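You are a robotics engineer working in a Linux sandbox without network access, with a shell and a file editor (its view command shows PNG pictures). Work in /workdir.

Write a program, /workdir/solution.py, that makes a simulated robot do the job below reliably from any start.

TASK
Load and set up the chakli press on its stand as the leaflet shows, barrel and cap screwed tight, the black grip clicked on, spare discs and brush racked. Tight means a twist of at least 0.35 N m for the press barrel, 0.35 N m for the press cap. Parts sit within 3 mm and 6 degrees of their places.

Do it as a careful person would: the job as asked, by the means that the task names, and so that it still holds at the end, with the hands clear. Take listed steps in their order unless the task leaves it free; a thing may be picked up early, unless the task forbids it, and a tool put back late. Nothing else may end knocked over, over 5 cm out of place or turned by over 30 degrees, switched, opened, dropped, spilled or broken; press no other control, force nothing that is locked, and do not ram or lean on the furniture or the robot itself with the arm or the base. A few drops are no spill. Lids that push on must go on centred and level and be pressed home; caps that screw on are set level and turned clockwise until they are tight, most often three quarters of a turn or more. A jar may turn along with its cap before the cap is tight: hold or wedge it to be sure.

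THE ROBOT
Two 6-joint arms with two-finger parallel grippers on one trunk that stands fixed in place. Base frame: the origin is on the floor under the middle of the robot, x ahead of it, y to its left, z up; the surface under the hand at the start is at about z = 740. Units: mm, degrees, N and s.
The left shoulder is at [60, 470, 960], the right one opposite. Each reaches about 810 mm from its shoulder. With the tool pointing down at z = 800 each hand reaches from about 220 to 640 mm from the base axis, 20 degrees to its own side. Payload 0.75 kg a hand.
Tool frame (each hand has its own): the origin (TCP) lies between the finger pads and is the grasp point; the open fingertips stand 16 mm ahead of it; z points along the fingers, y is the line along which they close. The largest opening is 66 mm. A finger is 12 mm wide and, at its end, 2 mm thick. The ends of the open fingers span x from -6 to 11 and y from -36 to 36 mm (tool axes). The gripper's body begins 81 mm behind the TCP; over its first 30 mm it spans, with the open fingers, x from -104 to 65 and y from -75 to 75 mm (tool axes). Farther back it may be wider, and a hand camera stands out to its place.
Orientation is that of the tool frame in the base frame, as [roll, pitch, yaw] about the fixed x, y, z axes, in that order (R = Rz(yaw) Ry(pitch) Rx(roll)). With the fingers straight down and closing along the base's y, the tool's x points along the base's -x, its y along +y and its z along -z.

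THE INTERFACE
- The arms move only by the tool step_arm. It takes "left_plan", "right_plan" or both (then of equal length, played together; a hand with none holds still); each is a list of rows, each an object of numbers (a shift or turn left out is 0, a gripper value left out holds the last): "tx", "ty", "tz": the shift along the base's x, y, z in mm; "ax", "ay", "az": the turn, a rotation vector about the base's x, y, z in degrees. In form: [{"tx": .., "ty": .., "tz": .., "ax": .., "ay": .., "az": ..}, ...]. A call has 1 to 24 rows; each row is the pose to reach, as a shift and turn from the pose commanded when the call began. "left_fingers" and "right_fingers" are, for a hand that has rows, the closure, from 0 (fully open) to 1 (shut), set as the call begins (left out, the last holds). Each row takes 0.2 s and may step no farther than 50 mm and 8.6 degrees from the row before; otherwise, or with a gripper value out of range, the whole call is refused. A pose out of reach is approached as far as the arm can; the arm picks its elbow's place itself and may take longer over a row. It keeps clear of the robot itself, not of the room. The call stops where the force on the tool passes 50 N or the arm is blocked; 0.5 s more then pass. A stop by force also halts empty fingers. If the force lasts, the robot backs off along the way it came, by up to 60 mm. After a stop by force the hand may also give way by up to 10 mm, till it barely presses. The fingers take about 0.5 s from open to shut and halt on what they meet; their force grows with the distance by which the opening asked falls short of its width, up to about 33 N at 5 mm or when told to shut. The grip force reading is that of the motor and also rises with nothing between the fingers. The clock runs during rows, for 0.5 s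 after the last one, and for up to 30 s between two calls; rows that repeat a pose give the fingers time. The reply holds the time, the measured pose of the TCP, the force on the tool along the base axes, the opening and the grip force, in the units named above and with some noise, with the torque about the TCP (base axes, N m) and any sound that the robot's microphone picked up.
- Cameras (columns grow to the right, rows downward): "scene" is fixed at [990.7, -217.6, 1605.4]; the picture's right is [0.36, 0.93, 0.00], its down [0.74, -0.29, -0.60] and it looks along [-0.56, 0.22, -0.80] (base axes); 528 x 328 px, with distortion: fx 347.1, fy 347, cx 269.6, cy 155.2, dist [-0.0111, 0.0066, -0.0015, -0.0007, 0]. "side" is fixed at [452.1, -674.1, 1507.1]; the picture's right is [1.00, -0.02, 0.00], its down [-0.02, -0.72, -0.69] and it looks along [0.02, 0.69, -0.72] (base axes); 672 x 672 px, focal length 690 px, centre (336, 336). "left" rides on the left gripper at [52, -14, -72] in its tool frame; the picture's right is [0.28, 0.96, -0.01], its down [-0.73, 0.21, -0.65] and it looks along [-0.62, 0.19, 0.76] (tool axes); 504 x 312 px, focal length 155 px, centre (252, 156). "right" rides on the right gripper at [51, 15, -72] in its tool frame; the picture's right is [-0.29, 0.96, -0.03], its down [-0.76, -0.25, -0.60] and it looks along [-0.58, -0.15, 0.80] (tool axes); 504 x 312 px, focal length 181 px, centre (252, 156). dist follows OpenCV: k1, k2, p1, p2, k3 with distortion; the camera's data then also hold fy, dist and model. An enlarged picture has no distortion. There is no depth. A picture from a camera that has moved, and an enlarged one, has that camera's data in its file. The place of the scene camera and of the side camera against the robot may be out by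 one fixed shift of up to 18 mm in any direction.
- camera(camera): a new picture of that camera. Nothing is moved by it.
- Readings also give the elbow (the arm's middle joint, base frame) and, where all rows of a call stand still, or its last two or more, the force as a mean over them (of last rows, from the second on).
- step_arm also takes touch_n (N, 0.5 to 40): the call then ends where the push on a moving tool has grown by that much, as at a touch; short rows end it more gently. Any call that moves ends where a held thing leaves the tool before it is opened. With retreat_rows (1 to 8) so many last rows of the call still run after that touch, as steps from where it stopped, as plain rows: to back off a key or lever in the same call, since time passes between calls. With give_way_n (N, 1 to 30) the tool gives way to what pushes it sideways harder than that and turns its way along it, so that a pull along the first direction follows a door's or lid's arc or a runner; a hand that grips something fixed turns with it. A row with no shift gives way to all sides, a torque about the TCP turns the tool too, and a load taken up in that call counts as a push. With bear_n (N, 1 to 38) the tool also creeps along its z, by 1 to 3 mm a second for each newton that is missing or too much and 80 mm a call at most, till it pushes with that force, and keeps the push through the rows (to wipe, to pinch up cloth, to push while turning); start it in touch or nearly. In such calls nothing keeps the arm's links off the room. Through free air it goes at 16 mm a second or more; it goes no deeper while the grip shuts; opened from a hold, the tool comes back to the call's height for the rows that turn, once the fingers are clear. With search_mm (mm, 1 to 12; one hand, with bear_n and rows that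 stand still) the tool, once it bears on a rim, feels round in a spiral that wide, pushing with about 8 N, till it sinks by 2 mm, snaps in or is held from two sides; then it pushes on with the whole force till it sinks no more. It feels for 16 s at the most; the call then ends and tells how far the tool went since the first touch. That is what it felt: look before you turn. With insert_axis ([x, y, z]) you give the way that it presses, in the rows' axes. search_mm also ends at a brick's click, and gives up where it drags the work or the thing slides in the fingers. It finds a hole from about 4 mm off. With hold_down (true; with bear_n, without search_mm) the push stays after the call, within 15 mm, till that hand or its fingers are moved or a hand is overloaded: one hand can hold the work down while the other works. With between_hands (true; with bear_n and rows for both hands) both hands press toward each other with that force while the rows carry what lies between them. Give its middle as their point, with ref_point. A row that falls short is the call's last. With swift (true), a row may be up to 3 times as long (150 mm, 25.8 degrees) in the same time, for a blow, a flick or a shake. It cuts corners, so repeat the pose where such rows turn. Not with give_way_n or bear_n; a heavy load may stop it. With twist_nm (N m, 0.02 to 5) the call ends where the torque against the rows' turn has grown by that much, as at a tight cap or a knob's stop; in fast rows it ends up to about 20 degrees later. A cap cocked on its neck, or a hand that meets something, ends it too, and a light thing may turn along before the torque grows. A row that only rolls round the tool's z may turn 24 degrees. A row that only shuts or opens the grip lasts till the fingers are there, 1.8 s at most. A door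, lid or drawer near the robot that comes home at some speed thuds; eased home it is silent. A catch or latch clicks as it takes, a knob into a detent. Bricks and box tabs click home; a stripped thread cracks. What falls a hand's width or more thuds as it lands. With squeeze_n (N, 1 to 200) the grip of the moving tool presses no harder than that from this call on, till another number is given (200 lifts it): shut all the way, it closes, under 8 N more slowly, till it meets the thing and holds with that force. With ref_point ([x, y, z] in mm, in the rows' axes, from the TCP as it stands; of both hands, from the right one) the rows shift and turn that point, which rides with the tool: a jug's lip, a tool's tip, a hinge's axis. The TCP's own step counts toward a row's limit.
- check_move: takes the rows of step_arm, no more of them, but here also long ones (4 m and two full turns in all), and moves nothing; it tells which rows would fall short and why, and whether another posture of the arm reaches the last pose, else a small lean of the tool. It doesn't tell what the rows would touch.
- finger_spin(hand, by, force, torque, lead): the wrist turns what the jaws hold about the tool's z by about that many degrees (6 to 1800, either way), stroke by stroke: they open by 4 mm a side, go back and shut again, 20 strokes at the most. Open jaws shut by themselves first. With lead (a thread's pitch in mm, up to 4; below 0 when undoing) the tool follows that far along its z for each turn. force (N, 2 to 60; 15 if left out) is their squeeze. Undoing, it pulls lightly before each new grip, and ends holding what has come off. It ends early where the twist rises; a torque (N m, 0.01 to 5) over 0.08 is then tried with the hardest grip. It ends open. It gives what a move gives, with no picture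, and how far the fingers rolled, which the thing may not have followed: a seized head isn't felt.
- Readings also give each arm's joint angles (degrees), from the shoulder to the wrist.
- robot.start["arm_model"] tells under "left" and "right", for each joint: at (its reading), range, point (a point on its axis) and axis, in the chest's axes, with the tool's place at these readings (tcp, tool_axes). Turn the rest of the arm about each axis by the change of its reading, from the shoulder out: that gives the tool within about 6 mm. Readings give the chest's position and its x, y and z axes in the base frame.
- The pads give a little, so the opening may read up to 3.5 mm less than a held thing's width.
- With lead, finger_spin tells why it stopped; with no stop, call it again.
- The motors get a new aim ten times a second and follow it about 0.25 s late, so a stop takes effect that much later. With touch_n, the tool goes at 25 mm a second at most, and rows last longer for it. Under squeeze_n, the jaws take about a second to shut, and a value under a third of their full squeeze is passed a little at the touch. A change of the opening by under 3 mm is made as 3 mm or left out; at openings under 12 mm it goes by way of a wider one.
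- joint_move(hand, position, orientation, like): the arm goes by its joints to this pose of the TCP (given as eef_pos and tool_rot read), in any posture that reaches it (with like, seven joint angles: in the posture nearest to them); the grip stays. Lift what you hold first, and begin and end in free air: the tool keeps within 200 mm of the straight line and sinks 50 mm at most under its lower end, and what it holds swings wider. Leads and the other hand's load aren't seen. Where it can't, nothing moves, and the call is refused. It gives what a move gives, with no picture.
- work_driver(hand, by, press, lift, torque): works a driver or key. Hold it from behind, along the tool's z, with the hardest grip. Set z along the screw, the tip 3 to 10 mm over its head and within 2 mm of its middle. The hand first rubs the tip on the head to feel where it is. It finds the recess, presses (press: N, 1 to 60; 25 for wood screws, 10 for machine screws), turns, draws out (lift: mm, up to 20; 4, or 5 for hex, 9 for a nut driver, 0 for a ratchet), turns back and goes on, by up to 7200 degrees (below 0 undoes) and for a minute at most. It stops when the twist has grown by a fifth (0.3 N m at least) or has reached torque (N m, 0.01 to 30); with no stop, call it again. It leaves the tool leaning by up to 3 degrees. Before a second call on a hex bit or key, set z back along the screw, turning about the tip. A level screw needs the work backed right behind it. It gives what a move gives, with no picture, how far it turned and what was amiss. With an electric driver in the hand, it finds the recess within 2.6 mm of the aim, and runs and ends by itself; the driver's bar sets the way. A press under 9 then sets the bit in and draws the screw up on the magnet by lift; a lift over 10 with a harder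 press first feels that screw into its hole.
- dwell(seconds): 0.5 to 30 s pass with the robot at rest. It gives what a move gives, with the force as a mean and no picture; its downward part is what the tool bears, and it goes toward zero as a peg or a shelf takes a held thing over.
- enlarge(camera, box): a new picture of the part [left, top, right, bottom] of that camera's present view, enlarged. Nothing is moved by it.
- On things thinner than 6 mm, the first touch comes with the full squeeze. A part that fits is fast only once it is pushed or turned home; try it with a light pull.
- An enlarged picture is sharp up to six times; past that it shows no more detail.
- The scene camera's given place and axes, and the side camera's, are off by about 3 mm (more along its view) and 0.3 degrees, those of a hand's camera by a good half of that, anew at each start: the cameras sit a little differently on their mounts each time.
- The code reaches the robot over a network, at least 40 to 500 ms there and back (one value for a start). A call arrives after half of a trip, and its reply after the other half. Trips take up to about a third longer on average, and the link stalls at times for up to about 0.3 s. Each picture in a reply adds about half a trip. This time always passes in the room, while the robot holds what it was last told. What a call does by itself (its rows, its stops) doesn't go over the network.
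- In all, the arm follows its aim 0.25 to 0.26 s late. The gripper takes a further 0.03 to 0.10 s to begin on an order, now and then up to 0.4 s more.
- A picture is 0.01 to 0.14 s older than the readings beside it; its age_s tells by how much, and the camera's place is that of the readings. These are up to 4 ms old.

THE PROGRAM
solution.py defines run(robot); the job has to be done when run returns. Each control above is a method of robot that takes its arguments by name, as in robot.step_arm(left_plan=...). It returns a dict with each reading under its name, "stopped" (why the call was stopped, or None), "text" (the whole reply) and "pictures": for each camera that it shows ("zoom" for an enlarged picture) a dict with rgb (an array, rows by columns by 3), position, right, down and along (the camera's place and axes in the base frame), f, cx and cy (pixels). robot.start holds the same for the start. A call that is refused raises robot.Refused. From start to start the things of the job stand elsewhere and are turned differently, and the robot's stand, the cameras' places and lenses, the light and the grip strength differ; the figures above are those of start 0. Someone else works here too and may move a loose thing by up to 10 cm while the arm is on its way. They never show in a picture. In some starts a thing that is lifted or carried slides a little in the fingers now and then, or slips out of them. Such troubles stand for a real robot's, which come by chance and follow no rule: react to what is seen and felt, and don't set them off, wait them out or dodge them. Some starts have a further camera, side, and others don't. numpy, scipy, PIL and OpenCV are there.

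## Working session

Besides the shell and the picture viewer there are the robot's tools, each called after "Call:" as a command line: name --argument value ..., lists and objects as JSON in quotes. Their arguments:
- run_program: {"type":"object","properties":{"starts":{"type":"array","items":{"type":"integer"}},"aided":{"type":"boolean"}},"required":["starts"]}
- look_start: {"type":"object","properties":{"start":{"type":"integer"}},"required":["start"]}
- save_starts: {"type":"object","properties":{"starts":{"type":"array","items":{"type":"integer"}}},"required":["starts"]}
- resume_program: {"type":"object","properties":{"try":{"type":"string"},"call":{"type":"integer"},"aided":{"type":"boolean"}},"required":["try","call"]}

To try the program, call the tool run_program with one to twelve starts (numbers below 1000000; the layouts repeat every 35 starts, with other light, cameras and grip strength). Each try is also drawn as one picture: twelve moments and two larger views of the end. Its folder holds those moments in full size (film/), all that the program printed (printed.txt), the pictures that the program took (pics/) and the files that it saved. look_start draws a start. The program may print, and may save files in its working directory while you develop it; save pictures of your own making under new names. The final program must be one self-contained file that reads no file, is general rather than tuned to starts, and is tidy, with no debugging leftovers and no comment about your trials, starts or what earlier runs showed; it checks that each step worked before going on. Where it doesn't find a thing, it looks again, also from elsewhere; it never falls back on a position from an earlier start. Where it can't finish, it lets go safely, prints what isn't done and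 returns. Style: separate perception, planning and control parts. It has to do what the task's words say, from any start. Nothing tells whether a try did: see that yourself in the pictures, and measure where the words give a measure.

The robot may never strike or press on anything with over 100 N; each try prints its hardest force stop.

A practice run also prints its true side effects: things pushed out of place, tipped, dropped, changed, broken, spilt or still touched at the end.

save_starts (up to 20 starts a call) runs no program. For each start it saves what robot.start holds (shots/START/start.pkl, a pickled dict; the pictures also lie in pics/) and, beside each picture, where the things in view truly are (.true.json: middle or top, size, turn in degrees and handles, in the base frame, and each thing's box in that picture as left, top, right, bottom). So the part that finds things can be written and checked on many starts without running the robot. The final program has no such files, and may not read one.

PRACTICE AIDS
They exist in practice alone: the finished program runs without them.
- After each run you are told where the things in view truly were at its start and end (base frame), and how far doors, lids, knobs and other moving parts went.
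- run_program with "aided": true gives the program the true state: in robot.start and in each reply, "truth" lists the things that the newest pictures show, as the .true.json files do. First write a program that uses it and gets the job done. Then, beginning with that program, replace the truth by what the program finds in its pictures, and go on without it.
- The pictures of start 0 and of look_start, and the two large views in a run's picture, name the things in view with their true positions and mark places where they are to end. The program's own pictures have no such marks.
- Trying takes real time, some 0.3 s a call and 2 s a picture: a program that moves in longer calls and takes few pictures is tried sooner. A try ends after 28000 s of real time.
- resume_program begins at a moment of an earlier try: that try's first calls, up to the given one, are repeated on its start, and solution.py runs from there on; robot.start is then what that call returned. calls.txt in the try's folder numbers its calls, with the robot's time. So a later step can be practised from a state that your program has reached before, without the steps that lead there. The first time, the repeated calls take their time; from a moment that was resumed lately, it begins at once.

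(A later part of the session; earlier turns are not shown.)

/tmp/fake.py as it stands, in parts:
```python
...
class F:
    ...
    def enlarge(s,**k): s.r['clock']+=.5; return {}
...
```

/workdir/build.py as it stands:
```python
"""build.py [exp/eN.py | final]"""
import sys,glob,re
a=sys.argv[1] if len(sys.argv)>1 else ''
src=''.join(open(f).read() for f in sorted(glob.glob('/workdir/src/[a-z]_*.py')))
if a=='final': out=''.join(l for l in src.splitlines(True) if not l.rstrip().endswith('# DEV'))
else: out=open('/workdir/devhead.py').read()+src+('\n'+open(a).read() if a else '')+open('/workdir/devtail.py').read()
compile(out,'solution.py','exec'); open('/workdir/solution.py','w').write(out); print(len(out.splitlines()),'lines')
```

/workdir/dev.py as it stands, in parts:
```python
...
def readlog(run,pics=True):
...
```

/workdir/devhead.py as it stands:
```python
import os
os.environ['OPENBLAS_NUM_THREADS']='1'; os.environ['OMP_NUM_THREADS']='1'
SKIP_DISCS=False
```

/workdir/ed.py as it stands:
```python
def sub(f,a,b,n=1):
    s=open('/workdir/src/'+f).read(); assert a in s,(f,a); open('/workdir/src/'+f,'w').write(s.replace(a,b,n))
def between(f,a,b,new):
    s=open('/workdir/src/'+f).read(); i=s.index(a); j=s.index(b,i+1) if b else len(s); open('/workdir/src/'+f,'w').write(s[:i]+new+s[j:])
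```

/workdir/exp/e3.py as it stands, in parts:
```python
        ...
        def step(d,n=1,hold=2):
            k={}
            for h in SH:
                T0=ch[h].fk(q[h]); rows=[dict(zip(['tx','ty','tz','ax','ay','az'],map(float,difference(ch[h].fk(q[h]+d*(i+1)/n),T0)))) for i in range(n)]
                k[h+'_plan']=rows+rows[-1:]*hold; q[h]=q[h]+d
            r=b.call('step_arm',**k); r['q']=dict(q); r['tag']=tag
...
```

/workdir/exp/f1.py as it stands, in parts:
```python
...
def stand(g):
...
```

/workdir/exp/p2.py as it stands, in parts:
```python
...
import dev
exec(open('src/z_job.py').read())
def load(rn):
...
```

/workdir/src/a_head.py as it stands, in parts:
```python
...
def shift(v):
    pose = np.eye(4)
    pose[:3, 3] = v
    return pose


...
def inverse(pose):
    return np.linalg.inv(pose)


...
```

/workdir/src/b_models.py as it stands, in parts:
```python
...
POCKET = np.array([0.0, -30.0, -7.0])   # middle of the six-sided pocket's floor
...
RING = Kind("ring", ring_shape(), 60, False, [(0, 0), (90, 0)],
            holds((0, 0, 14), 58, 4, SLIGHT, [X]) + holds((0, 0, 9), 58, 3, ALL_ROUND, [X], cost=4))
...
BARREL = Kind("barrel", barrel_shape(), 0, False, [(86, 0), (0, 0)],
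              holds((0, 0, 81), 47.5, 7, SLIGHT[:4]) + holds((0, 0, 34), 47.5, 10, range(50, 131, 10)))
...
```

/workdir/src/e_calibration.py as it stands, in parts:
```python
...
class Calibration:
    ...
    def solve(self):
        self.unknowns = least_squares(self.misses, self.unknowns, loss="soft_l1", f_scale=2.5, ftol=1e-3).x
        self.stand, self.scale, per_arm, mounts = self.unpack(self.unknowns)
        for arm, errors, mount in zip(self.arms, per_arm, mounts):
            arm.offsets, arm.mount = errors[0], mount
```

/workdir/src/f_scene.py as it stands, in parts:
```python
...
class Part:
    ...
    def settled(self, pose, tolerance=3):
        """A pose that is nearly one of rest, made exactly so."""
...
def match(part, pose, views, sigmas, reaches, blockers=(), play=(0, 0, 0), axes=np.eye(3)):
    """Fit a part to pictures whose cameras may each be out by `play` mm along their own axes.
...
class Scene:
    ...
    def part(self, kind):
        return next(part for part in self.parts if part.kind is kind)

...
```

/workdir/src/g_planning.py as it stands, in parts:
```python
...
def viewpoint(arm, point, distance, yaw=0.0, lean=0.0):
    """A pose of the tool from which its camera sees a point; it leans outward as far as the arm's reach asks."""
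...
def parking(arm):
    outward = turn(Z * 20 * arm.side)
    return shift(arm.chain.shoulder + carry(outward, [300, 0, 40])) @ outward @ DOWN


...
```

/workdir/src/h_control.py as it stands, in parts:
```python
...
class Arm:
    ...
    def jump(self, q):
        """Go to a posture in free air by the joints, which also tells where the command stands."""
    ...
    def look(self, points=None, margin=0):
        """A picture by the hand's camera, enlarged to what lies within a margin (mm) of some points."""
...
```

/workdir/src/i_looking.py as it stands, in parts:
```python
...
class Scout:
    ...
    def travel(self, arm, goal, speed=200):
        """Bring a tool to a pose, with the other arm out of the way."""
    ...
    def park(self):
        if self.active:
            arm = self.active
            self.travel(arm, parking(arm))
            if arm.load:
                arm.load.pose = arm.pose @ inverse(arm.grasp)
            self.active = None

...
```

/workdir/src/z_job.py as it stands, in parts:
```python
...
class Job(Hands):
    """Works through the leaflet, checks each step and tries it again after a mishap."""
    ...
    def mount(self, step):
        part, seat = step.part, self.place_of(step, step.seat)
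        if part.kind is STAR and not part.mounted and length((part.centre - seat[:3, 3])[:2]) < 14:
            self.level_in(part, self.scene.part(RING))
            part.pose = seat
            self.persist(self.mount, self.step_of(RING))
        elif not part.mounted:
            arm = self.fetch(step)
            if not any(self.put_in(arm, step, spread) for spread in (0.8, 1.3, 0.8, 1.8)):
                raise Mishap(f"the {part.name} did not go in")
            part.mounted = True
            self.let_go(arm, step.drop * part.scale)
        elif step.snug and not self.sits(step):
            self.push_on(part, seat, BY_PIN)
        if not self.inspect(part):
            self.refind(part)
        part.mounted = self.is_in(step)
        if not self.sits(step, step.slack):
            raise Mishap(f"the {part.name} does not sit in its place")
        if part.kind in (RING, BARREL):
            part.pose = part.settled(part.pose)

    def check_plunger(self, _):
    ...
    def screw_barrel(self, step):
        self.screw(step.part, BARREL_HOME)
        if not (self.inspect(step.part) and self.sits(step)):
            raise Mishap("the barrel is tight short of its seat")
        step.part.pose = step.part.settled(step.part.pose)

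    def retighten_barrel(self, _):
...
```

```bash
cd /workdir && ./lg 049_start183 | grep -E "barrel|STEP|SITS|see stand" | sed -n '/STEP barrel/,$p' | cut -c1-130 | head -120; sed -n '/def move_stand/,/^$/p' src/f_scene.py; sed -n '/def see_stand/,/^$/p;/def check_stand/,/^$/p;/def inspect/,/^$/p' src/i_looking.py
```

```text
374 STEP barrel 5.33 left [0. 0. 34.] [-0.8 0. -0.5] False [18. 56. 58. 12. 90. -155.]
379 see barrel 0.6 757 [0.41 -3.0 0.7] [-0.0 0.4 -0.4]
381 see barrel 0.6 705 [0.23 0.2 0.8] [-0.2 1.4 -0.1]
381 see barrel 0.6 1460 [-0.12 -0.1 -0.6] [0.1 -0.8 0.1]
384 closed barrel gap 48.5 of 49.29 [-0.4 -0.2 -0.4 0.0 0.1 0.1]
388 held barrel 0.76 602 48.5 [-0.5 -0.1 0.0] [0.0 -0.8 0.1]
389 see stand 0.65 [52] [-0.4 0.7 0.2 -0.0]
403 see stand 0.77 [156] [-0.4 -0.7 -0.3 0.0]
406 see barrel 0.62 1400 [0.5 0.3 -0.2] [0.6 0.2 -0.]
406 SITS barrel [0.07 -30.5 4.5] [0.2 0.2 3.2] 0.39
406 SITS barrel [0.07 -30.5 4.5] [0.2 0.2 3.2] 0.39
411 see barrel 0.7 637 [-0.14 -0.0 -0.5] [-0.2 -0.5 -0.0]
413 see barrel 0.74 625 [-0.0 0.0 0.9] [-0.2 -0.4 -0.0]
413 see barrel 0.73 1262 [0.2 0.0 -0.1] [-0.0 -0.0 -0.0]
416 closed barrel gap 48.8 of 49.29 [0.1 -0.1 -0.1 -0.1 0.0 -0.0]
420 stroke barrel right 290 289.41 28
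425 see stand 0.71 [195] [0.6 0.8 -0. -0.2]
428 see barrel 0.7 642 [-1.02 -0.6 -2.1] [-0.4 -0.4 -0.0]
430 see barrel 0.75 635 [-0.0 0.1 0.7] [-0.2 -0.4 -0.0]
430 see barrel 0.73 1280 [0.1 -0.0 -0.1] [-0.1 0.0 -0.0]
433 closed barrel gap 48.8 of 49.29 [0.1 -0.0 -0.4 -0.0 -0.1 -0.1]
437 stroke barrel right 290 289.42 28
443 see stand 0.83 [124] [0.1 -0.9 -0.3 0.1]
446 see barrel 0.68 612 [-0.5 1.1 -1.2] [-0.2 -0.2 -0.0]
448 see barrel 0.74 585 [0.5 0.1 0.3] [0.0 -0.6 -0.0]
448 see barrel 0.72 1165 [-0.4 -0.1 -0.4] [-0.1 0.0 -0.0]
452 closed barrel gap 48.1 of 49.29 [0.4 -0.6 0.0 -0.0 -0.0 0.0]
484 stroke barrel right 290 177.57 -0.28
491 see stand 0.8 [111] [-0.59 0.4 0.6 -0.0]
493 see stand 0.77 [103] [0.5 0.3 -0.3 -0.1]
496 see barrel 0.64 1317 [0.0 -0.7 -0.8] [-0.2 0.1 0.]
496 SITS barrel [-0.04 -29.5 1.0] [-0.9 0.1 -0.4] 0.31
496 STEP dough 0.92 left [0. 0. 48.] [0.3 0. -0.9] False [12. 17. 125. 29. 45. -120.]
510 see stand 0.83 [94] [-0.0 0.2 0.0 -0.0]
511 see barrel 0.65 500 [0.8 -0.0 0.3] [0. -0. -0.]
522 see stand 0.77 [153] [-0.6 -0.5 0.2 0.1]
525 SITS dough [1.45 -29.9 0.6] [-0.3 1.4 -0.7] 1.01
525 SITS dough [1.45 -29.9 0.6] [-0.3 1.4 -0.7] 1.01
530 see barrel 0.69 582 [1.1 -0.1 -1.6] [-0.5 -2.4 -0.0]
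532 see barrel 0.74 580 [-0.1 0.2 0.4] [0.0 -2.5 -0.0]
532 see barrel 0.72 1162 [0.5 0.0 0.3] [-0.0 -0.0 -0.0]
535 closed barrel gap 48.5 of 49.29 [-0.4 -0.4 -0.4 0.0 0.1 -0.1]
545 stroke barrel right 290 1.23 0.0
551 see stand 0.74 [272] [0.7 -0.1 -0.3 -0.0]
551 STEP plunger 0.93 left [0. 0. 62.] [0.4 0. -0.9] False [49. 32. 97. -31. 44. 81.]
568 see stand 0.76 [114] [-0.3 0.6 0.2 -0.0]
569 see barrel 0.63 437 [-1.4 -0.4 -0.2] [-0. -0. 0.]
587 see stand 0.8 [143] [-0.46 -0.4 0.1 0.0]
590 SITS plunger [0.02 -31.1 57.8] [0.8 0.4 -0.6] 0.28
590 STEP wing grip 4.38 left [0. 0. 3.] [-0.2 0. -0.9] False [43. 34. 102. -15. 55. -42.]
607 see stand 0.81 [99] [0.7 0.5 -0.1 0.]
608 see barrel 0.64 240 [0.0 -0.6 -0.2] [-0. -0. 0.]
621 see stand 0.78 [120] [-0.2 -0.5 0.1 0.1]
624 SITS wing grip [-0.14 -30.6 71.6] [0.1 0.7 1.5] 0.82
624 SITS wing grip [-0.14 -30.6 71.6] [0.1 0.7 1.5] 0.82
624 SITS plunger [0.02 -31.1 57.8] [0.7 1.0 -0.3] 0.28
626 see stand 0.78 [108] [-0.0 -0.0 -0.0 0.0]
629 SITS plunger [0.09 -30.7 58.8] [0.3 1.1 0.5] 0.3
629 STEP cap 1.82 left [0. 0. 10.] [0.4 0. -0.9] False [42. 38. 96. -35. 39. 88.]
643 STEP cap 1.74 left [0. 0. 10.] [0.4 0. -0.9] False [22. 41. 89. 32. 47. -95.]
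657 see stand 0.85 [84] [0.6 0.5 -0.0 -0.3]
658 see barrel 0.58 272 [0.9 -0.9 0.4] [0. 0. -0.]
681 see stand 0.79 [111] [-0.4 -0.6 0.1 0.3]
684 SITS cap [0.21 -30.9 81.1] [-0.6 2.1 4.3] 0.22
684 SITS cap [0.21 -30.9 81.1] [-0.6 2.1 4.3] 0.22
704 see stand 0.79 [146] [0.2 0.3 -0.3 -0.2]
721 see stand 0.84 [115] [0.0 -0.8 -0.6 0.1]
745 see stand 0.81 [88] [-0.2 0.3 0.4 0.0]
747 see stand 0.83 [59] [0.7 0.0 -0.7 -0.4]
752 SITS cap [0.92 -29.6 78.6] [-2.0 2.5 1.7] 0.29
776 see stand 0.69 [183] [-0.4 0.3 1. 0.3]
778 see stand 0.77 [118] [-0.2 -0.6 -0.0 0.0]
783 SITS cap [0.85 -30.2 77.7] [-1.4 2.5 0.8] 0.28
783 SITS wing grip [0.39 -29.6 72.2] [-1.9 2.0 1.6] 2.62
785 see stand 0.79 [67] [0.3 1.0 -0.0 -0.2]
788 STEP black grip 0.45 right [0. 0. 16.] [0.2 0. -0.9] False [-28. 42. 86. -18. 44. 65.]
800 see stand 0.72 [102] [-0.4 -0.4 -0.6 0.4]
813 see stand 0.81 [62] [0.6 -0.0 -0.3 -0.3]
816 SITS black grip [0.61 -29.1 135.4] [-0.5 0.1 2.5] 0.14
816 SITS black grip [0.61 -29.1 135.4] [-0.5 0.1 2.5] 0.14
847 see stand 0.82 [139] [-0.0 0.6 1.1 -0.1]
850 SITS black grip [-0.31 -30.7 132.9] [1.3 -0.4 -0.0] 0.51
850 STEP brush 3.8 right [0. 0. 72.] [0.28 0. -0.9] [322. 84. 735.2] [-28. 48. 60. -1. 56. 2.]
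871 STEP brush 0.16 left [0. 0. 72.] [0.1 0. -0.9] False [56. 30. 96. -1. 46. 6.]
889 see stand 0.81 [164] [-0.0 -0.6 -0.0 0.2]
900 see stand 0.83 [267] [-0.2 0.4 -0.5 -0.1]
903 SITS brush [79.62 -52.1 1.1] [0.1 -0.4 1.1] 0.07
903 SITS brush [79.62 -52.1 1.1] [0.1 -0.4 1.1] 0.07
    def move_stand(self, pose):
        change = pose @ inverse(self.stand.pose)
        for part in self.known():
            if part.mounted or part is self.stand:
                part.pose = change @ part.pose

    def inspect(self, *parts):
        """See the stand, and parts on it from two sides or four. Tells whether they all show about where they should."""
        for afresh in (False, True):
            options = [(*self.planner.vantages(arm, parts[0], afresh), arm) for arm in self.arms]
            _, poses, arm = min(options, key=lambda option: option[0] - 12 * ((option[2] is self.active) != afresh))
            views = []
            for pose in poses:
                self.travel(arm, pose)
                if not views and not self.check_stand(arm):
                    raise Mishap("the stand has moved")
                views.append([arm.look(np.vstack(part.solids()), 8) for part in parts])
            finds = [self.scene.refine(part, own, tips=(5, 10, 22)) for part, own in zip(parts, zip(*views))]
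            if finds and all(found.good for found in finds):
                for part, found in zip(parts, finds):
                    part.pose = found.pose
                return True
        return False

    def see_stand(self, view, reach):
        """Bring the stand's pose up to date from a picture. Tells whether it showed there."""
        scene = self.scene
        blockers = [(part.shape, part.pose) for part in scene.neighbours(scene.stand)]
        pose, fit = fit_in_view(view, scene.stand.shape, scene.stand.pose, [reach, reach, 1.5, 0, 0, reach / 2],
                                reach, blockers)
        show("stand", [Contour(view, scene.stand.shape, inverse(view.pose) @ pose, [(s, inverse(view.pose) @ p, .8) for s, p in blockers])], f"{fit.score:.2f}")  # DEV
        say("  see stand", fit.score, fit.counts, fit.unknowns[[0, 1, 2, 5]])  # DEV
        if fit.score < 0.5 or fit.counts[0] < 50:
            return False
        scene.move_stand(pose)
        return True

    def check_stand(self, arm):
        """See the stand from where a hand is, else from farther off. Tells whether it is about where it was."""
        stand, before, here = self.scene.stand, self.scene.stand.pose, arm.pose
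        seen = self.see_stand(arm.look(np.vstack(stand.solids())), 8)
        if not seen:
            self.refind_stand()
        stayed = stand.offset(stand.pose, before)[0] < 10
        if stayed and not seen:
            self.travel(arm, here, 120)
        return stayed
```

```bash
cd /workdir && ./lg 049_start184 | sed -n '/STEP ring/,/STEP star/p' | cut -c1-130 | head -120
```

```text
296 STEP ring 1.05 left [0. 0. 14.] [0. -0.2 -0.9] False [30. 47. 73. 5. 44. -15.]
301 see ring 0.81 742 [0.3 0.5 -1.7] [-0.2 -0.1 0.2]
303 see ring 0.82 740 [-0.0 -0.1 -0.3] [-0.1 -0.1 0.0]
303 see ring 0.82 1482 [0.1 0.0 0.1] [-0.0 -0.0 -0.0]
304 settle [-0.67 -0.6 0.1 -0.0 -0.0 0.1]
306 closed ring gap 58.2 of 58.91 [-0.5 -0.0 -0.0 -0.1 -0.1 0.0]
309 held ring 0.78 677 58.2 [0.0 -0.0 -0.0] [0.1 -0.2 0.0]
309 lookout [0. 0. 0.]
310 see stand 0.74 [128] [-0.3 0.2 0.3 -0.0]
311 settle [0.54 2.0 -1.2 0.2 -0.0 -0.2]
313 settle [0.66 1.9 -1.6 0.3 0.1 0.3]
314 rim 0 3 [-1.26 0.9 0.5] [-0.0 -0.0 0.3]
316 held ring 0.81 677 58.2 [0.0 -0. -0.0] [0.0 -0.0 -0.0]
317 settle [0.6 0.03 -1.6 0.3 0.1 -0.1]
318 rim 0 3 [0.23 1.4 0.4] [0.1 -0.4 -0.0]
320 held ring 0.81 677 58.2 [-0.0 -0.0 -0.0] [0.0 -0.0 -0.]
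321 settle [0.28 0.4 -0.9 0.1 -0.0 0.0]
322 rim 0 3 [0.04 -1.1 0.4] [-0.2 -0.0 -0.]
324 held ring 0.81 677 58.2 [0. 0. -0.] [0.0 0.0 0.0]
325 settle [0.35 1.1 -1.6 0.1 0.1 -0.0]
326 rim 0 3 [0.19 2.3 0.6] [-0.0 -0.1 0.0]
328 held ring 0.81 677 58.2 [-0. 0.0 0.] [-0.0 -0.0 -0.0]
329 settle [0.58 1.2 -2.0 0.2 0.0 0.1]
331 settle [0.37 1.7 -2.7 0.4 0.1 -0.1]
332 rim 0 3 [-0.2 0.47 0.4] [0.1 -0.1 -0.0]
334 held ring 0.8 677 58.2 [-0.01 -0.0 -0.0] [0. -0.1 0.0]
335 settle [-0.2 2.38 0.1 0.2 0.1 0.0]
337 settle [-0.25 1.3 -1.2 0.1 0.0 -0.2]
338 rim 0 3 [-1.26 0.3 0.4] [-0.0 -0.2 -0.1]
340 held ring 0.81 677 58.2 [-0. 0. 0.0] [0.0 -0.0 -0.0]
343 held ring 0.78 677 58.2 [-0.0 0.0 0.0] [-0.0 -0.0 0.0]
343 lookout [0. 0. 0.]
344 see stand 0.75 [128] [-0.2 0.2 -0.1 0.0]
345 settle [0.36 0.0 0.9 0.0 -0.1 -0.2]
346 rim 0 3 [-0.94 -0.3 0.5] [0.2 0.0 -0.2]
348 held ring 0.8 677 58.2 [0.01 -0.0 -0.0] [0.0 0.0 -0.0]
349 settle [-0.39 0.7 -1.6 0.3 0.1 -0.1]
350 rim 0 3 [-0.75 -0.6 0.3] [0.1 0.0 -0.2]
352 held ring 0.81 677 58.2 [0. 0.0 -0.0] [-0.0 -0.0 -0.0]
353 settle [0.29 0.6 -1.4 0.1 -0.0 -0.0]
354 rim 0 3 [0.49 -1.0 0.4] [0.0 -0.2 -0.0]
356 held ring 0.82 675 58.2 [0.0 -0. -0.0] [0.0 0.1 0.0]
357 settle [0.29 -0.0 -1.1 0.1 0.1 0.1]
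358 rim 0 3 [1.36 2.0 0.6] [-0.1 -0.2 0.0]
360 held ring 0.81 677 58.2 [-0.0 0. 0.] [0.0 -0.0 -0.]
361 settle [0.71 2.3 -0.2 0.4 0.0 0.2]
363 settle [0.3 2.07 -2.9 0.4 0.2 0.0]
364 rim 0 3 [-0.13 0.5 0.5] [0.2 -0.0 0.1]
366 held ring 0.82 677 58.2 [-0. -0. -0.0] [-0.0 -0.1 -0.0]
367 settle [0.13 -0.1 0.1 -0.0 -0.0 0.0]
368 rim 0 3 [-0.88 0.8 0.6] [-0.0 -0.3 -0.2]
370 held ring 0.81 677 58.2 [-0.0 -0.0 0.0] [0.0 0.0 0.0]
373 held ring 0.79 677 58.2 [-0.0 0.0 0.0] [-0.0 -0.0 0.0]
373 lookout [0. 0. 0.]
374 see stand 0.78 [125] [0.1 -0.1 0.0 -0.0]
375 settle [0.2 0.21 0.6 0.2 0.0 -0.1]
376 rim 0 3 [-0.75 -0.4 -3.3] [0.2 0.1 -0.1]
377 down 2 [-0.25 0.5 0.7 0.1 0.0 -0.0]
383 see stand 0.78 [171] [0.0 0.9 0.2 0.1]
386 see ring 0.81 1327 [0.4 -1.1 -0.0] [-0.3 -0.2 -0.1]
386 SITS ring [0.56 -29.8 -6.3] [0.1 -0.5 0.6] 0.31
386 SITS ring [0.56 -29.8 -6.3] [0.1 -0.5 0.6] 0.31
386 STEP star disc 0.68 right [0. 0. 1.2] [0. 0. -1.] False [-33. 31. 103. -0. 45. 34.]
```

```bash
cd /workdir && for r in 177 187; do ./lg 049_start$r | sed -n '/STEP plunger/,/STEP wing/p' | cut -c1-130 | grep -v "see " ; done
```

```text
618 STEP plunger 4.08 left [0. 0. 42.] [-0.7 0. -0.6] False [-27. 39. 111. 55. 66. -148.]
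627 settle [0.89 0.1 1.0 -0.1 -0.3 0.2]
630 closed plunger gap 8.6 of 9.75 [-0.2 -0.7 0.7 -0.2 -0.1 -0.0]
634 held plunger 0.66 270 8.6 [0.1 0.0 -1.9] [-0.0 -0.1 -0.0]
634 lookout [0. 0. 0.]
637 settle [-0.24 0.1 -0.0 0.1 0.0 0.0]
638 push 0 2.4 [-0.48 -0.3 26.5 -0.0 0.1 -0.0]
639 push 0.17 2.5 [-0.5 -1.5 21.9 -0.2 0.1 0.1]
640 push 1.01 3.1 [-0.7 -1.1 17.4 -0.3 -0.0 0.0]
641 push 1.9 2.0 [-1.31 -0.9 9.4 -0. 0.0 -0.0]
642 push 0.9 2.9 [-1.26 -1.0 3.9 -0.0 0.1 -0.]
643 push 1.22 1.9 [-1.0 -1.2 -0.5 0.0 0.1 0.1]
654 SITS plunger [-0.54 -30.0 61.2] [-1.5 -3.5 -1.0] 3.36
654 MISHAP the plunger does not sit in its place
654 SITS plunger [-0.54 -30.0 61.2] [-1.5 -3.5 -1.0] 3.36
663 settle [0.87 0.0 0.6 -0.1 -0.1 0.1]
665 closed plunger gap 5.8 of 6.79 [0.1 0.7 0.4 -0.2 -0.0 -0.0]
675 SITS plunger [0.27 -29.7 59.4] [-0.7 -1.8 -2.7] 0.13
675 STEP wing grip 3.49 left [0. 0. 3.] [-0.1 -0.0 -0.9] False [38. 25. 114. -3. 49. -15.]
531 STEP plunger 0.47 left [0. 0. 62.] [0.2 0. -0.9] False [17. 14. 124. -24. 43. 105.]
540 settle [0.56 -0.8 0.0 -0.0 -0.1 0.0]
542 closed plunger gap 8.2 of 9.53 [-0.9 -0.5 -0.7 -0.0 -0.1 -0.3]
546 held plunger 0.69 450 8.2 [-0.4 0.2 -1.0] [-0.0 0.0 0.0]
546 lookout [0. 0. 0.]
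549 settle [0.31 -0.1 0.5 0.1 -0.0 0.2]
550 push 0 -0.4 [0.18 0.1 28.0 0.1 0.0 0.2]
551 push 1.07 -2.0 [-0.4 1.6 17.2 0.4 0.3 0.1]
552 push 0.07 2.8 [0.4 0.3 11.2 0.1 0.1 0.2]
553 push 0.02 3.1 [0.7 0.0 6.7 0.1 0.1 0.1]
554 push 0.96 2.1 [0.3 0.5 0.8 0.1 0.1 0.2]
564 SITS plunger [0.58 -30.2 59.4] [-0.3 -3.5 -0.3] 3.36
564 MISHAP the plunger does not sit in its place
564 SITS plunger [0.58 -30.2 59.4] [-0.3 -3.5 -0.3] 3.36
573 settle [-0.05 -0.3 0.1 -0.0 -0.2 0.1]
575 closed plunger gap 5.4 of 6.64 [-0.4 0.8 0.7 -0.1 0.0 -0.1]
585 SITS plunger [0.21 -30.0 59.1] [0.5 -1.2 -0.5] 0.29
585 STEP wing grip 2.93 left [0. 0. 3.] [0.1 -0.0 -0.9] False [27. 19. 127. 13. 37. -118.]
```

```bash
cd /workdir && sed -n '1,75p' src/f_scene.py
```

```text
# ============================================================================ perception: the things on the table

class Part:
    """One thing of the job, at the scale of this press."""

    def __init__(self, kind, scale):
        self.kind, self.name, self.scale = kind, kind.name, scale
        self.shape = kind.shape.scaled(scale)
        corners = self.shape.corners
        self.middle = (corners.min(axis=0) + corners.max(axis=0)) / 2
        self.pose = None
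        self.mounted = False    # whether it rides on the stand
        turns = [turn(Z * a) for a in np.arange(0, 360, kind.period or 10)]
        flips = [np.eye(4), turn(X * 180, self.middle)][:1 + kind.reversible]
        self.symmetries = np.array([a @ b for b in flips for a in turns])

    @property
    def centre(self):
        return carry(self.pose, self.middle)

    def resting(self, tilt=0, height=0):
        """Its pose when it lies with this tilt, its middle over the origin."""
        pose = turn(Y * tilt) @ shift(-self.middle)
        return shift(Z * (height - carry(pose, self.shape.corners)[:, 2].min())) @ pose

    def ways_to_lie(self, tilt, height=0, step=12):
        """Its poses when it lies with this tilt, turned every way in steps of so many degrees."""
        period = (180 if self.kind.reversible else 360) if tilt else self.kind.period
        return [turn(Z * yaw) @ self.resting(tilt, height) for yaw in np.arange(0, period or 1, step)]

    def ways_to_fall(self):
        """Its poses in every attitude, its middle at the origin."""
        return [turn(Z * yaw) @ turn(Y * tilt) @ turn(Z * spin) @ shift(-self.middle)
                for tilt in range(0, 91 if self.kind.reversible else 181, 15)
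                for yaw in np.linspace(0, 360, int(28 * np.sin(np.radians(tilt))) + 1, endpoint=False)
                for spin in range(0, self.kind.period or 1, 15)]

    def settled(self, pose, tolerance=3):
        """A pose that is nearly one of rest, made exactly so."""
        for tilt, _ in self.kind.rests:
            for wanted in (tilt, 180 - tilt)[:1 + self.kind.reversible]:
                excess = angle_between(pose[:3, 2], Z) - wanted
                if abs(excess) < tolerance:
                    return turn(unit(np.cross(pose[:3, 2], Z)) * excess, carry(pose, self.middle)) @ pose
        return pose

    def offset(self, pose, other):
        """How far apart two poses of this part are, in mm and in degrees, its symmetries aside."""
        tilt = angle_between(pose[:3, 2], other[:3, 2])
        angle = min(tilt, 180 - tilt) if self.kind.reversible else tilt
        if self.kind.period:
            angle = min(length(difference(alike, other)[3:]) for alike in pose @ self.symmetries)
        return length(carry(pose - other, self.middle)), angle

    def solids(self):
        return [carry(self.pose, hull.corners) for hull, _ in self.shape.solids]

    def screens(self, pose):
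        """The shape and pose of the holder that may hide its foot, if it stands as it does in one."""
        (radius, height), (tilt, raised) = self.kind.holder, self.kind.rests[0]
        if height <= raised or abs(angle_between(pose[:3, 2], Z) - tilt) > 20:
            return []
        foot = [*carry(pose, self.middle)[:2], carry(pose, self.shape.corners)[:, 2].min()]
        return [(Shape(50).prism(polygon(radius, -5, 8), height + 5), shift(foot))]

    def overlaps(self, pose, other):
        def reaches_into(a, a_pose, b, b_pose):
            core = np.vstack([a.middle] + [0.6 * hull.corners + 0.4 * hull.corners.mean(axis=0) for hull, _ in a.shape.solids])
            return b.shape.distance(carry(inverse(b_pose) @ a_pose, core)).min() < (8 if a.kind is b.kind else 0)
        return reaches_into(self, pose, other, other.pose) or reaches_into(other, other.pose, self, pose)


@dataclass(eq=False)
```

```bash
cd /workdir && cat > e.py <<'EOF'
from ed import *
sub('f_scene.py','''        self.mounted = False    # whether it rides on the stand
''','''        self.mounted = False    # whether it rides on the stand
        self.anchor = None      # its pose in the stand's frame, once it is fast there
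''')
sub('f_scene.py','''                part.pose = change @ part.pose
''','''                part.pose = change @ part.pose if part.anchor is None else pose @ part.anchor

    def make_fast(self, part):
        """Take a part to stay upright on the pocket's axis, at the height at which it was last seen."""
        pose = inverse(self.stand.pose) @ part.settled(part.pose)
        part.anchor = shift((POCKET * self.scale - pose[:3, 3]) * [1, 1, 0]) @ pose
        part.pose = self.stand.pose @ part.anchor
''')
sub('z_job.py','''        if part.kind in (RING, BARREL):
            part.pose = part.settled(part.pose)
''','''        if part.kind is RING:
            self.scene.make_fast(part)
''')
sub('z_job.py','''        step.part.pose = step.part.settled(step.part.pose)
''','''        self.scene.make_fast(step.part)
''')
EOF
python e.py; python build.py && python lint.py; cat src/i_looking.py
```

```text
2797 lines


# ============================================================================ control: moving and looking

class Scout:
    """Moves the hands through free air and keeps the scene up to date with their cameras."""

    def __init__(self, robot):
        self.arms = [Arm(robot, name) for name in ("left", "right")]
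        self.scene = self.planner = self.active = None

    def travel(self, arm, goal, speed=200):
        """Bring a tool to a pose, with the other arm out of the way."""
        if self.active is not arm:
            self.park()
            arm.jump(arm.chain.solve(parking(arm)))     # a stop of either arm resets the commands of both
            self.active = arm
        path = np.linspace(arm.q, arm.chain.solve(goal), 20)
        if self.planner:
            rise, path = self.planner.route(arm, goal)
            if len(rise) > 1:
                arm.follow(rise, speed, rest=0)     # in a call of its own, or the soft joints would cut the corner
        arm.follow(path, speed)
        if not arm.command_known or length((arm.pose - goal)[:3, 3]) > 9:
            say("resync", arm.command_known, difference(arm.pose, goal))  # DEV
            arm.jump(path[-1])

    def park(self):
        if self.active:
            arm = self.active
            self.travel(arm, parking(arm))
            if arm.load:
                arm.load.pose = arm.pose @ inverse(arm.grasp)
            self.active = None

    def view_from(self, arm, pose, points=None, margin=0):
        self.travel(arm, pose)
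        return arm.look(points, margin)

    def get_bearings(self):
        """Calibrate both arms on the stand, then find everything else."""
        for arm in self.arms:
            arm.jump(arm.chain.solve(parking(arm)))
        for _ in range(3):
            calibration = Calibration(self.arms)
            if all(self.calibrate(arm, calibration) for arm in self.arms):
                break
        else:
            raise Stuck("the stand was not found")
        note("cal", calibration.stand, calibration.scale, {a.name: (a.offsets, a.mount) for a in self.arms})  # DEV
        views = self.survey()
        self.scene = Scene(calibration.stand, calibration.scale)
        self.scene.chart(views)
        self.planner = Planner(self.scene, self.arms)
        note("survey", None)  # DEV
        if not self.recognise(views, anyhow=False):
            self.find_missing()
        self.scene.note_holders()
        note("scene", self.scene.boards, self.scene.edge, [p.pose for p in self.scene.parts])  # DEV

    def calibrate(self, arm, calibration):
        def add_view(point, distance, yaw, lean, margin):
            pose = viewpoint(arm, point, distance, yaw, lean)
            if pose is not None:
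                calibration.add_stand(arm, self.view_from(arm, pose, point, margin))

        self.travel(arm, shift([480, arm.side * 400, 930]) @ DOWN)
        views = []
        for gap in (20, WIDEST):
            arm.set_gap(gap)
            views.append(arm.look(arm.pose[:3, 3], gap / 2 + 14))
        calibration.add_fingers(arm, views)
        for y, yaw in ((0, 40), (120, 0), (-120, 70)):
            if calibration.stand is None:
                add_view(np.array([460, y, TABLE_ROUGHLY]), 380, yaw * arm.side, 0, 190)
        if calibration.stand is None:
            return False
        for station in ((400, 0, 40), (260, 0, 0), (240, 80, 0), (240, 155, 0), (230, 0, 30), (240, -80, 0), (240, -155, 0)):
            add_view(calibration.stand[:3, 3], *station, 115)
        return calibration.review(arm)

    def survey(self, yaw=0):
        """Pictures of the whole table from above."""
        views = []
        for arm in sorted(self.arms, key=lambda arm: arm is not self.active):
            for y, rows in ((140, (280, 400, 520, 640)), (420, (640, 520, 400, 280))):
                for x in rows:
                    spot = np.array([x, y * arm.side, TABLE_ROUGHLY + 20])
                    pose = viewpoint(arm, spot, 360, yaw - heading(spot - arm.chain.shoulder))
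                    if pose is not None:
                        views.append(self.view_from(arm, pose, spot, 135))
        return views

    def handier(self, point, bonus=0):
        """The empty hand that is nearer to a point, with a bonus (mm) for the one that is at work."""
        return min((arm for arm in self.arms if not arm.load),
                   key=lambda arm: length(point - arm.chain.shoulder) - bonus * (arm is self.active))

    def inspect(self, *parts):
        """See the stand, and parts on it from two sides or four. Tells whether they all show about where they should."""
        for afresh in (False, True):
            options = [(*self.planner.vantages(arm, parts[0], afresh), arm) for arm in self.arms]
            _, poses, arm = min(options, key=lambda option: option[0] - 12 * ((option[2] is self.active) != afresh))
            views = []
            for pose in poses:
                self.travel(arm, pose)
                if not views and not self.check_stand(arm):
                    raise Mishap("the stand has moved")
                views.append([arm.look(np.vstack(part.solids()), 8) for part in parts])
            finds = [self.scene.refine(part, own, tips=(5, 10, 22)) for part, own in zip(parts, zip(*views))]
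            if finds and all(found.good for found in finds):
                for part, found in zip(parts, finds):
                    part.pose = found.pose
                return True
        return False

    def views_of(self, point, distance, stations, margin):
        """Pictures of a point from several (yaw, lean)."""
        arm = self.handier(point, 120)
        poses = [viewpoint(arm, point, distance, *station) for station in stations]
        return [self.view_from(arm, pose, point, margin) for pose in poses if pose is not None]

    def recognise(self, views, anyhow, **area):
        """Find missing parts in pictures, and in the close ones of doubtful finds. Tells whether none is missing now."""
        scene = self.scene
        for leeway in range(2 + anyhow):
            offers = scene.offers(views, leeway, **area)
            for _ in range(3):
                doubtful = [part for part, found in scene.adopt(offers) if anyhow or found.evidence < 9]
                close = [view for part in sorted(doubtful, key=lambda part: part.centre[1])
                         for view in self.confirm(part, anyhow)]
                if close:
                    offers += scene.offers(close, 0, **area)
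        return not scene.missing()

    def confirm(self, part, anyhow):
        """Take close pictures of a part that was found from afar; if it does not show in them, it is missing again."""
        scene, close = self.scene, self.views_of(part.centre, 220, [(0, 0), (70, 25)], 60)
        if anyhow:
            scene.reconsider(part, close)
        found = scene.refine(part, close, 8) if close else Match(part.pose)
        found.score += part.kind.ragged
        shows = found.evidence > 1.7 and found.shown > 90 * len(close) and scene.plausible(part, found)
        part.pose = part.settled(found.pose) if shows else None
        return close

    def find_missing(self, fell_at=None):
        """Search for the parts whose place is not known: where they fell or their fellows are, then all over."""
        scene, fell = self.scene, fell_at is not None
        hints = [fell_at] if fell else [part.centre for part in scene.known() if part.kind is scene.missing()[0].kind]
        if hints:
            x, y, _ = np.median(hints, axis=0)
            views = [view for step in ((-70, 0), (0, 70), (70, 0), (0, -70)) for view in
                     self.views_of(np.array([x + step[0], y + step[1], scene.table + 20]), 330, [(0, 0)], 130)]
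            if self.recognise(views, anyhow=fell, area=(x - 160, x + 160, y - 160, y + 160)):
                return
        for yaw, anyhow in ((40, fell), (-40, fell), (80, True)):
            if self.recognise(self.survey(yaw), anyhow):
                return
        raise Stuck("not found: " + ", ".join(part.name for part in scene.missing()))

    def refind(self, part, near=None):
        near = part.centre if near is None else near
        part.pose, part.mounted = None, False
        self.find_missing(near)

    def see_stand(self, view, reach):
        """Bring the stand's pose up to date from a picture. Tells whether it showed there."""
        scene = self.scene
        blockers = [(part.shape, part.pose) for part in scene.neighbours(scene.stand)]
        pose, fit = fit_in_view(view, scene.stand.shape, scene.stand.pose, [reach, reach, 1.5, 0, 0, reach / 2],
                                reach, blockers)
        show("stand", [Contour(view, scene.stand.shape, inverse(view.pose) @ pose, [(s, inverse(view.pose) @ p, .8) for s, p in blockers])], f"{fit.score:.2f}")  # DEV
        say("  see stand", fit.score, fit.counts, fit.unknowns[[0, 1, 2, 5]])  # DEV
        if fit.score < 0.5 or fit.counts[0] < 50:
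            return False
        scene.move_stand(pose)
        return True

    def check_stand(self, arm):
        """See the stand from where a hand is, else from farther off. Tells whether it is about where it was."""
        stand, before, here = self.scene.stand, self.scene.stand.pose, arm.pose
        seen = self.see_stand(arm.look(np.vstack(stand.solids())), 8)
        if not seen:
            self.refind_stand()
        stayed = stand.offset(stand.pose, before)[0] < 10
        if stayed and not seen:
            self.travel(arm, here, 120)
        return stayed

    def refind_stand(self):
        """Find the stand from afar. Its outline is the same both ways round, so it is taken to have turned the least."""
        scene, before = self.scene, self.scene.stand.pose
        for station in ((0, 0), (70, 10), (-70, 10)):
            for view in self.views_of(before[:3, 3], 380, [station], 190):
                if self.see_stand(view, 25):
                    return
                change = inverse(before) @ spot_stand(view, scene.stand.shape)[0]
                scene.move_stand(before @ shift([*change[:2, 3], 0]) @ turn(Z * ((heading(change[:, 0]) + 90) % 180 - 90)))
                if self.see_stand(view, 25):
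                    return
                scene.move_stand(before)
        raise Stuck("the stand was not found")
```

Call:
look_start --start 188

```text
clock: 0.0
left_eef_pos: [284.7, -32.3, 949.4]
left_tool_rot: [179.0, -0.5, 179.7]
left_ft_force: [0.1, 0.0, -0.5]
left_ft_torque: [-0.01, 0.04, 0.0]
left_finger_gap: 66.0
left_grasp_force: 0.1
left_joint angles: [65.9, 45.2, 0.0, 41.1, 0.1, 94.9, 65.5]
left_elbow: [164.2, 238.1, 1129.1]
right_eef_pos: [322.7, -361.2, 1042.5]
right_tool_rot: [-179.9, -0.7, -179.9]
right_ft_force: [0.2, 0.2, 0.5]
right_ft_torque: [-0.02, 0.02, -0.02]
right_finger_gap: 66.0
right_grasp_force: 0.1
right_joint angles: [22.3, -13.5, 0.0, 108.0, 0.2, 86.3, 22.2]
right_elbow: [49.0, -475.0, 1265.9]
chest position: [0.1, 0.0, 959.9]
chest axes: [[1.0, 0.0, 0.0], [0.0, 1.0, 0.0], [0.0, 0.0, 1.0]]
pictures: runs/050_start188/pics/000_scene.png, runs/050_start188/pics/000_right.png, runs/050_start188/pics/000_left.png, runs/050_start188/pics/000_side.png
```

View /workdir/runs/050_start188/pics/000_side.png

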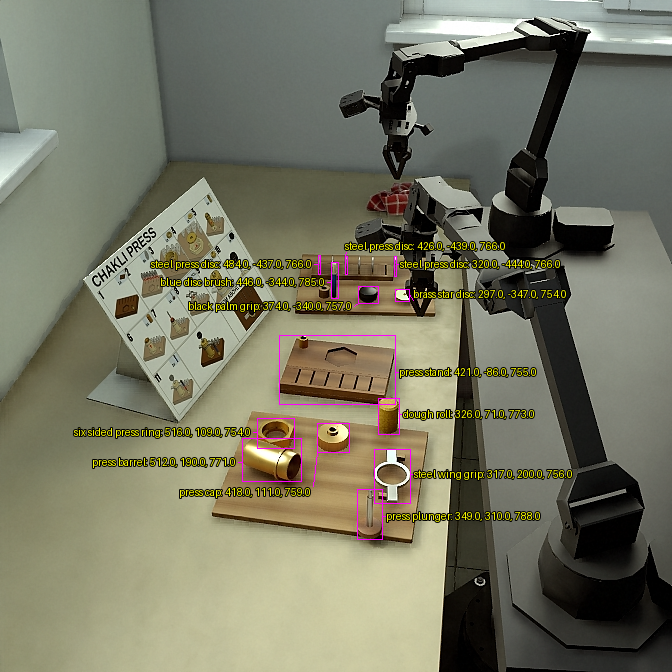

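View /workdir/runs/049_start185/film.png

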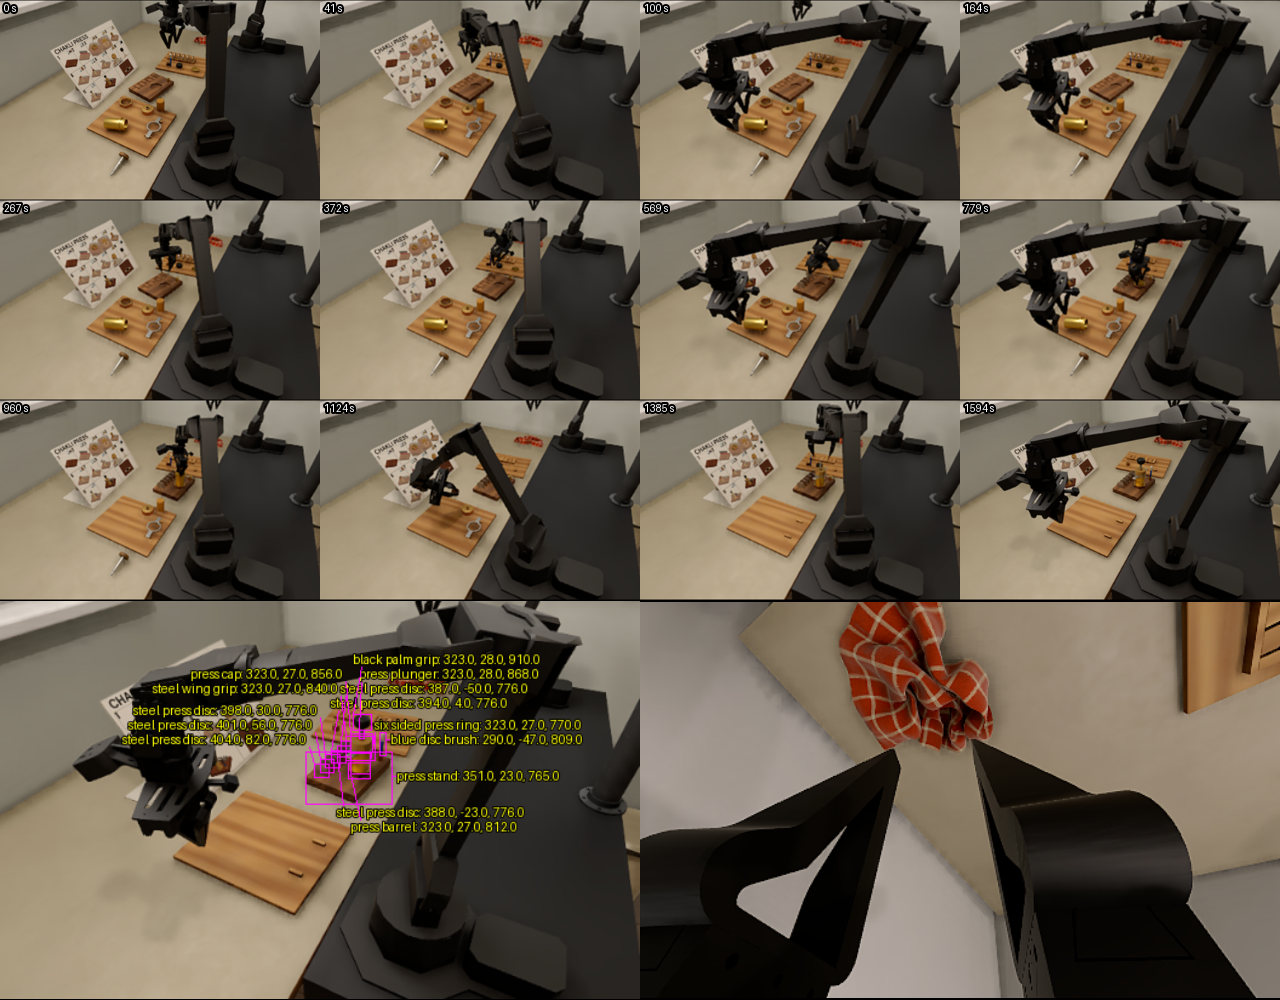

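```bash
cd /workdir && cat raw.py; cat > exp/dp.py <<'EOF'
import sys,re; sys.path.insert(0,'/workdir'); from dev import *
rows=[]
for d in sys.argv[1:]:
    calls={}
    for l in open(d+'/log.txt'):
        if m:=re.match(r'\[(\d+) .*SITS spare disc \[(.*?)\]',l):
            calls[round(float(m[2].split()[0])/28+2.5)]=int(m[1])
    want={c:s for s,c in calls.items()}; ims={}
    i=-1
    for n,k,r in readlog(d):
        if n=='note': continue
        i+=1
        if i in want: ims[want[i]]=cv2.resize(np.array(r['pictures']['zoom']['rgb'])[30:250,120:384],(180,150))
        if len(ims)==6: break
    rows.append(np.hstack([ims[s] for s in range(6)]))
cv2.imwrite('v/a.jpg',np.vstack(rows)[...,::-1])
EOF
python exp/dp.py runs/049_start17[5679] runs/049_start18[045]
```

```text
"""raw.py RUN n n .. [RUN n ..] : sheet of logged pictures"""
import sys; from dev import *
want={};ims=[]
for a in sys.argv[1:]:
    if 'start' in a: run=a
    else: want.setdefault(run,[]).append(int(a))
for run,ns in want.items():
    i=-1
    for n,k,r in readlog(run,False):
        if n=='note': continue
        i+=1
        if i in ns and r.get('pictures'):
            im=cv2.imdecode(np.frombuffer(list(r['pictures'].values())[0]['rgb'],np.uint8),1); cv2.putText(im,f'{run} {i}',(3,14),0,.45,(0,255,255),1); ims.append(im)
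        if i>max(ns): break
sheet(ims,2 if len(ims)==4 else min(3,len(ims)))
```

View /workdir/v/a.jpg

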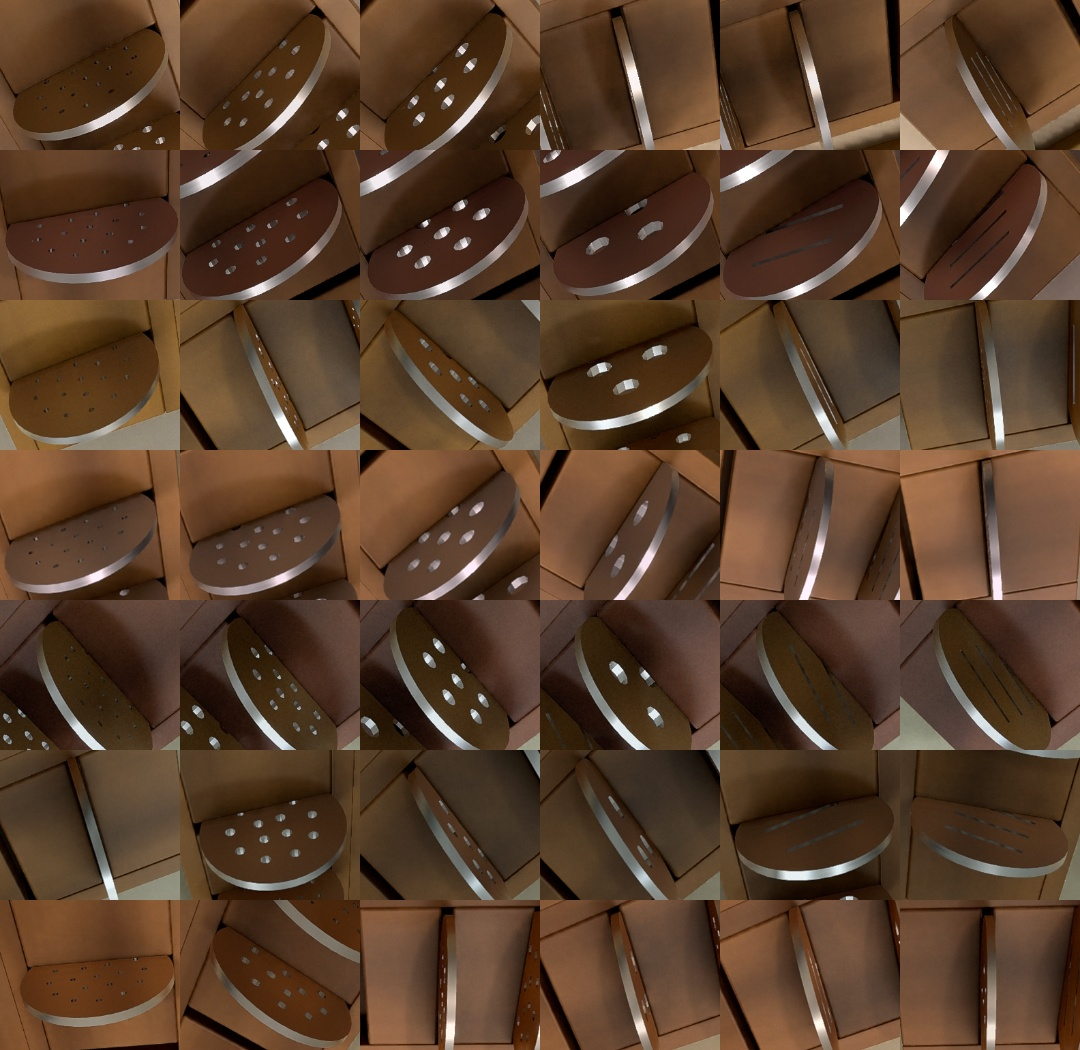

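```bash
cd /workdir && cat > exp/lf.py <<'EOF'
def run(robot):
    job=Job(robot)
    for arm in job.arms: arm.jump(arm.chain.solve(parking(arm)))
    y=next(t for t in robot.start['truth'] if t['name']=='press stand')['centre'][1]
    arm=job.arms[int(y<0)]
    p=np.array([720,y,860.])
    pose=viewpoint(arm,p,330,0,55)
    job.travel(arm,pose)
    v=arm.look()
    for b in ([150,20,350,144],[150,110,350,234],[60,60,260,184],[250,60,450,184]):
        robot.enlarge(camera=arm.name,box=b)
    job.park()
EOF
python build.py exp/lf.py
```

```text
2810 lines
```

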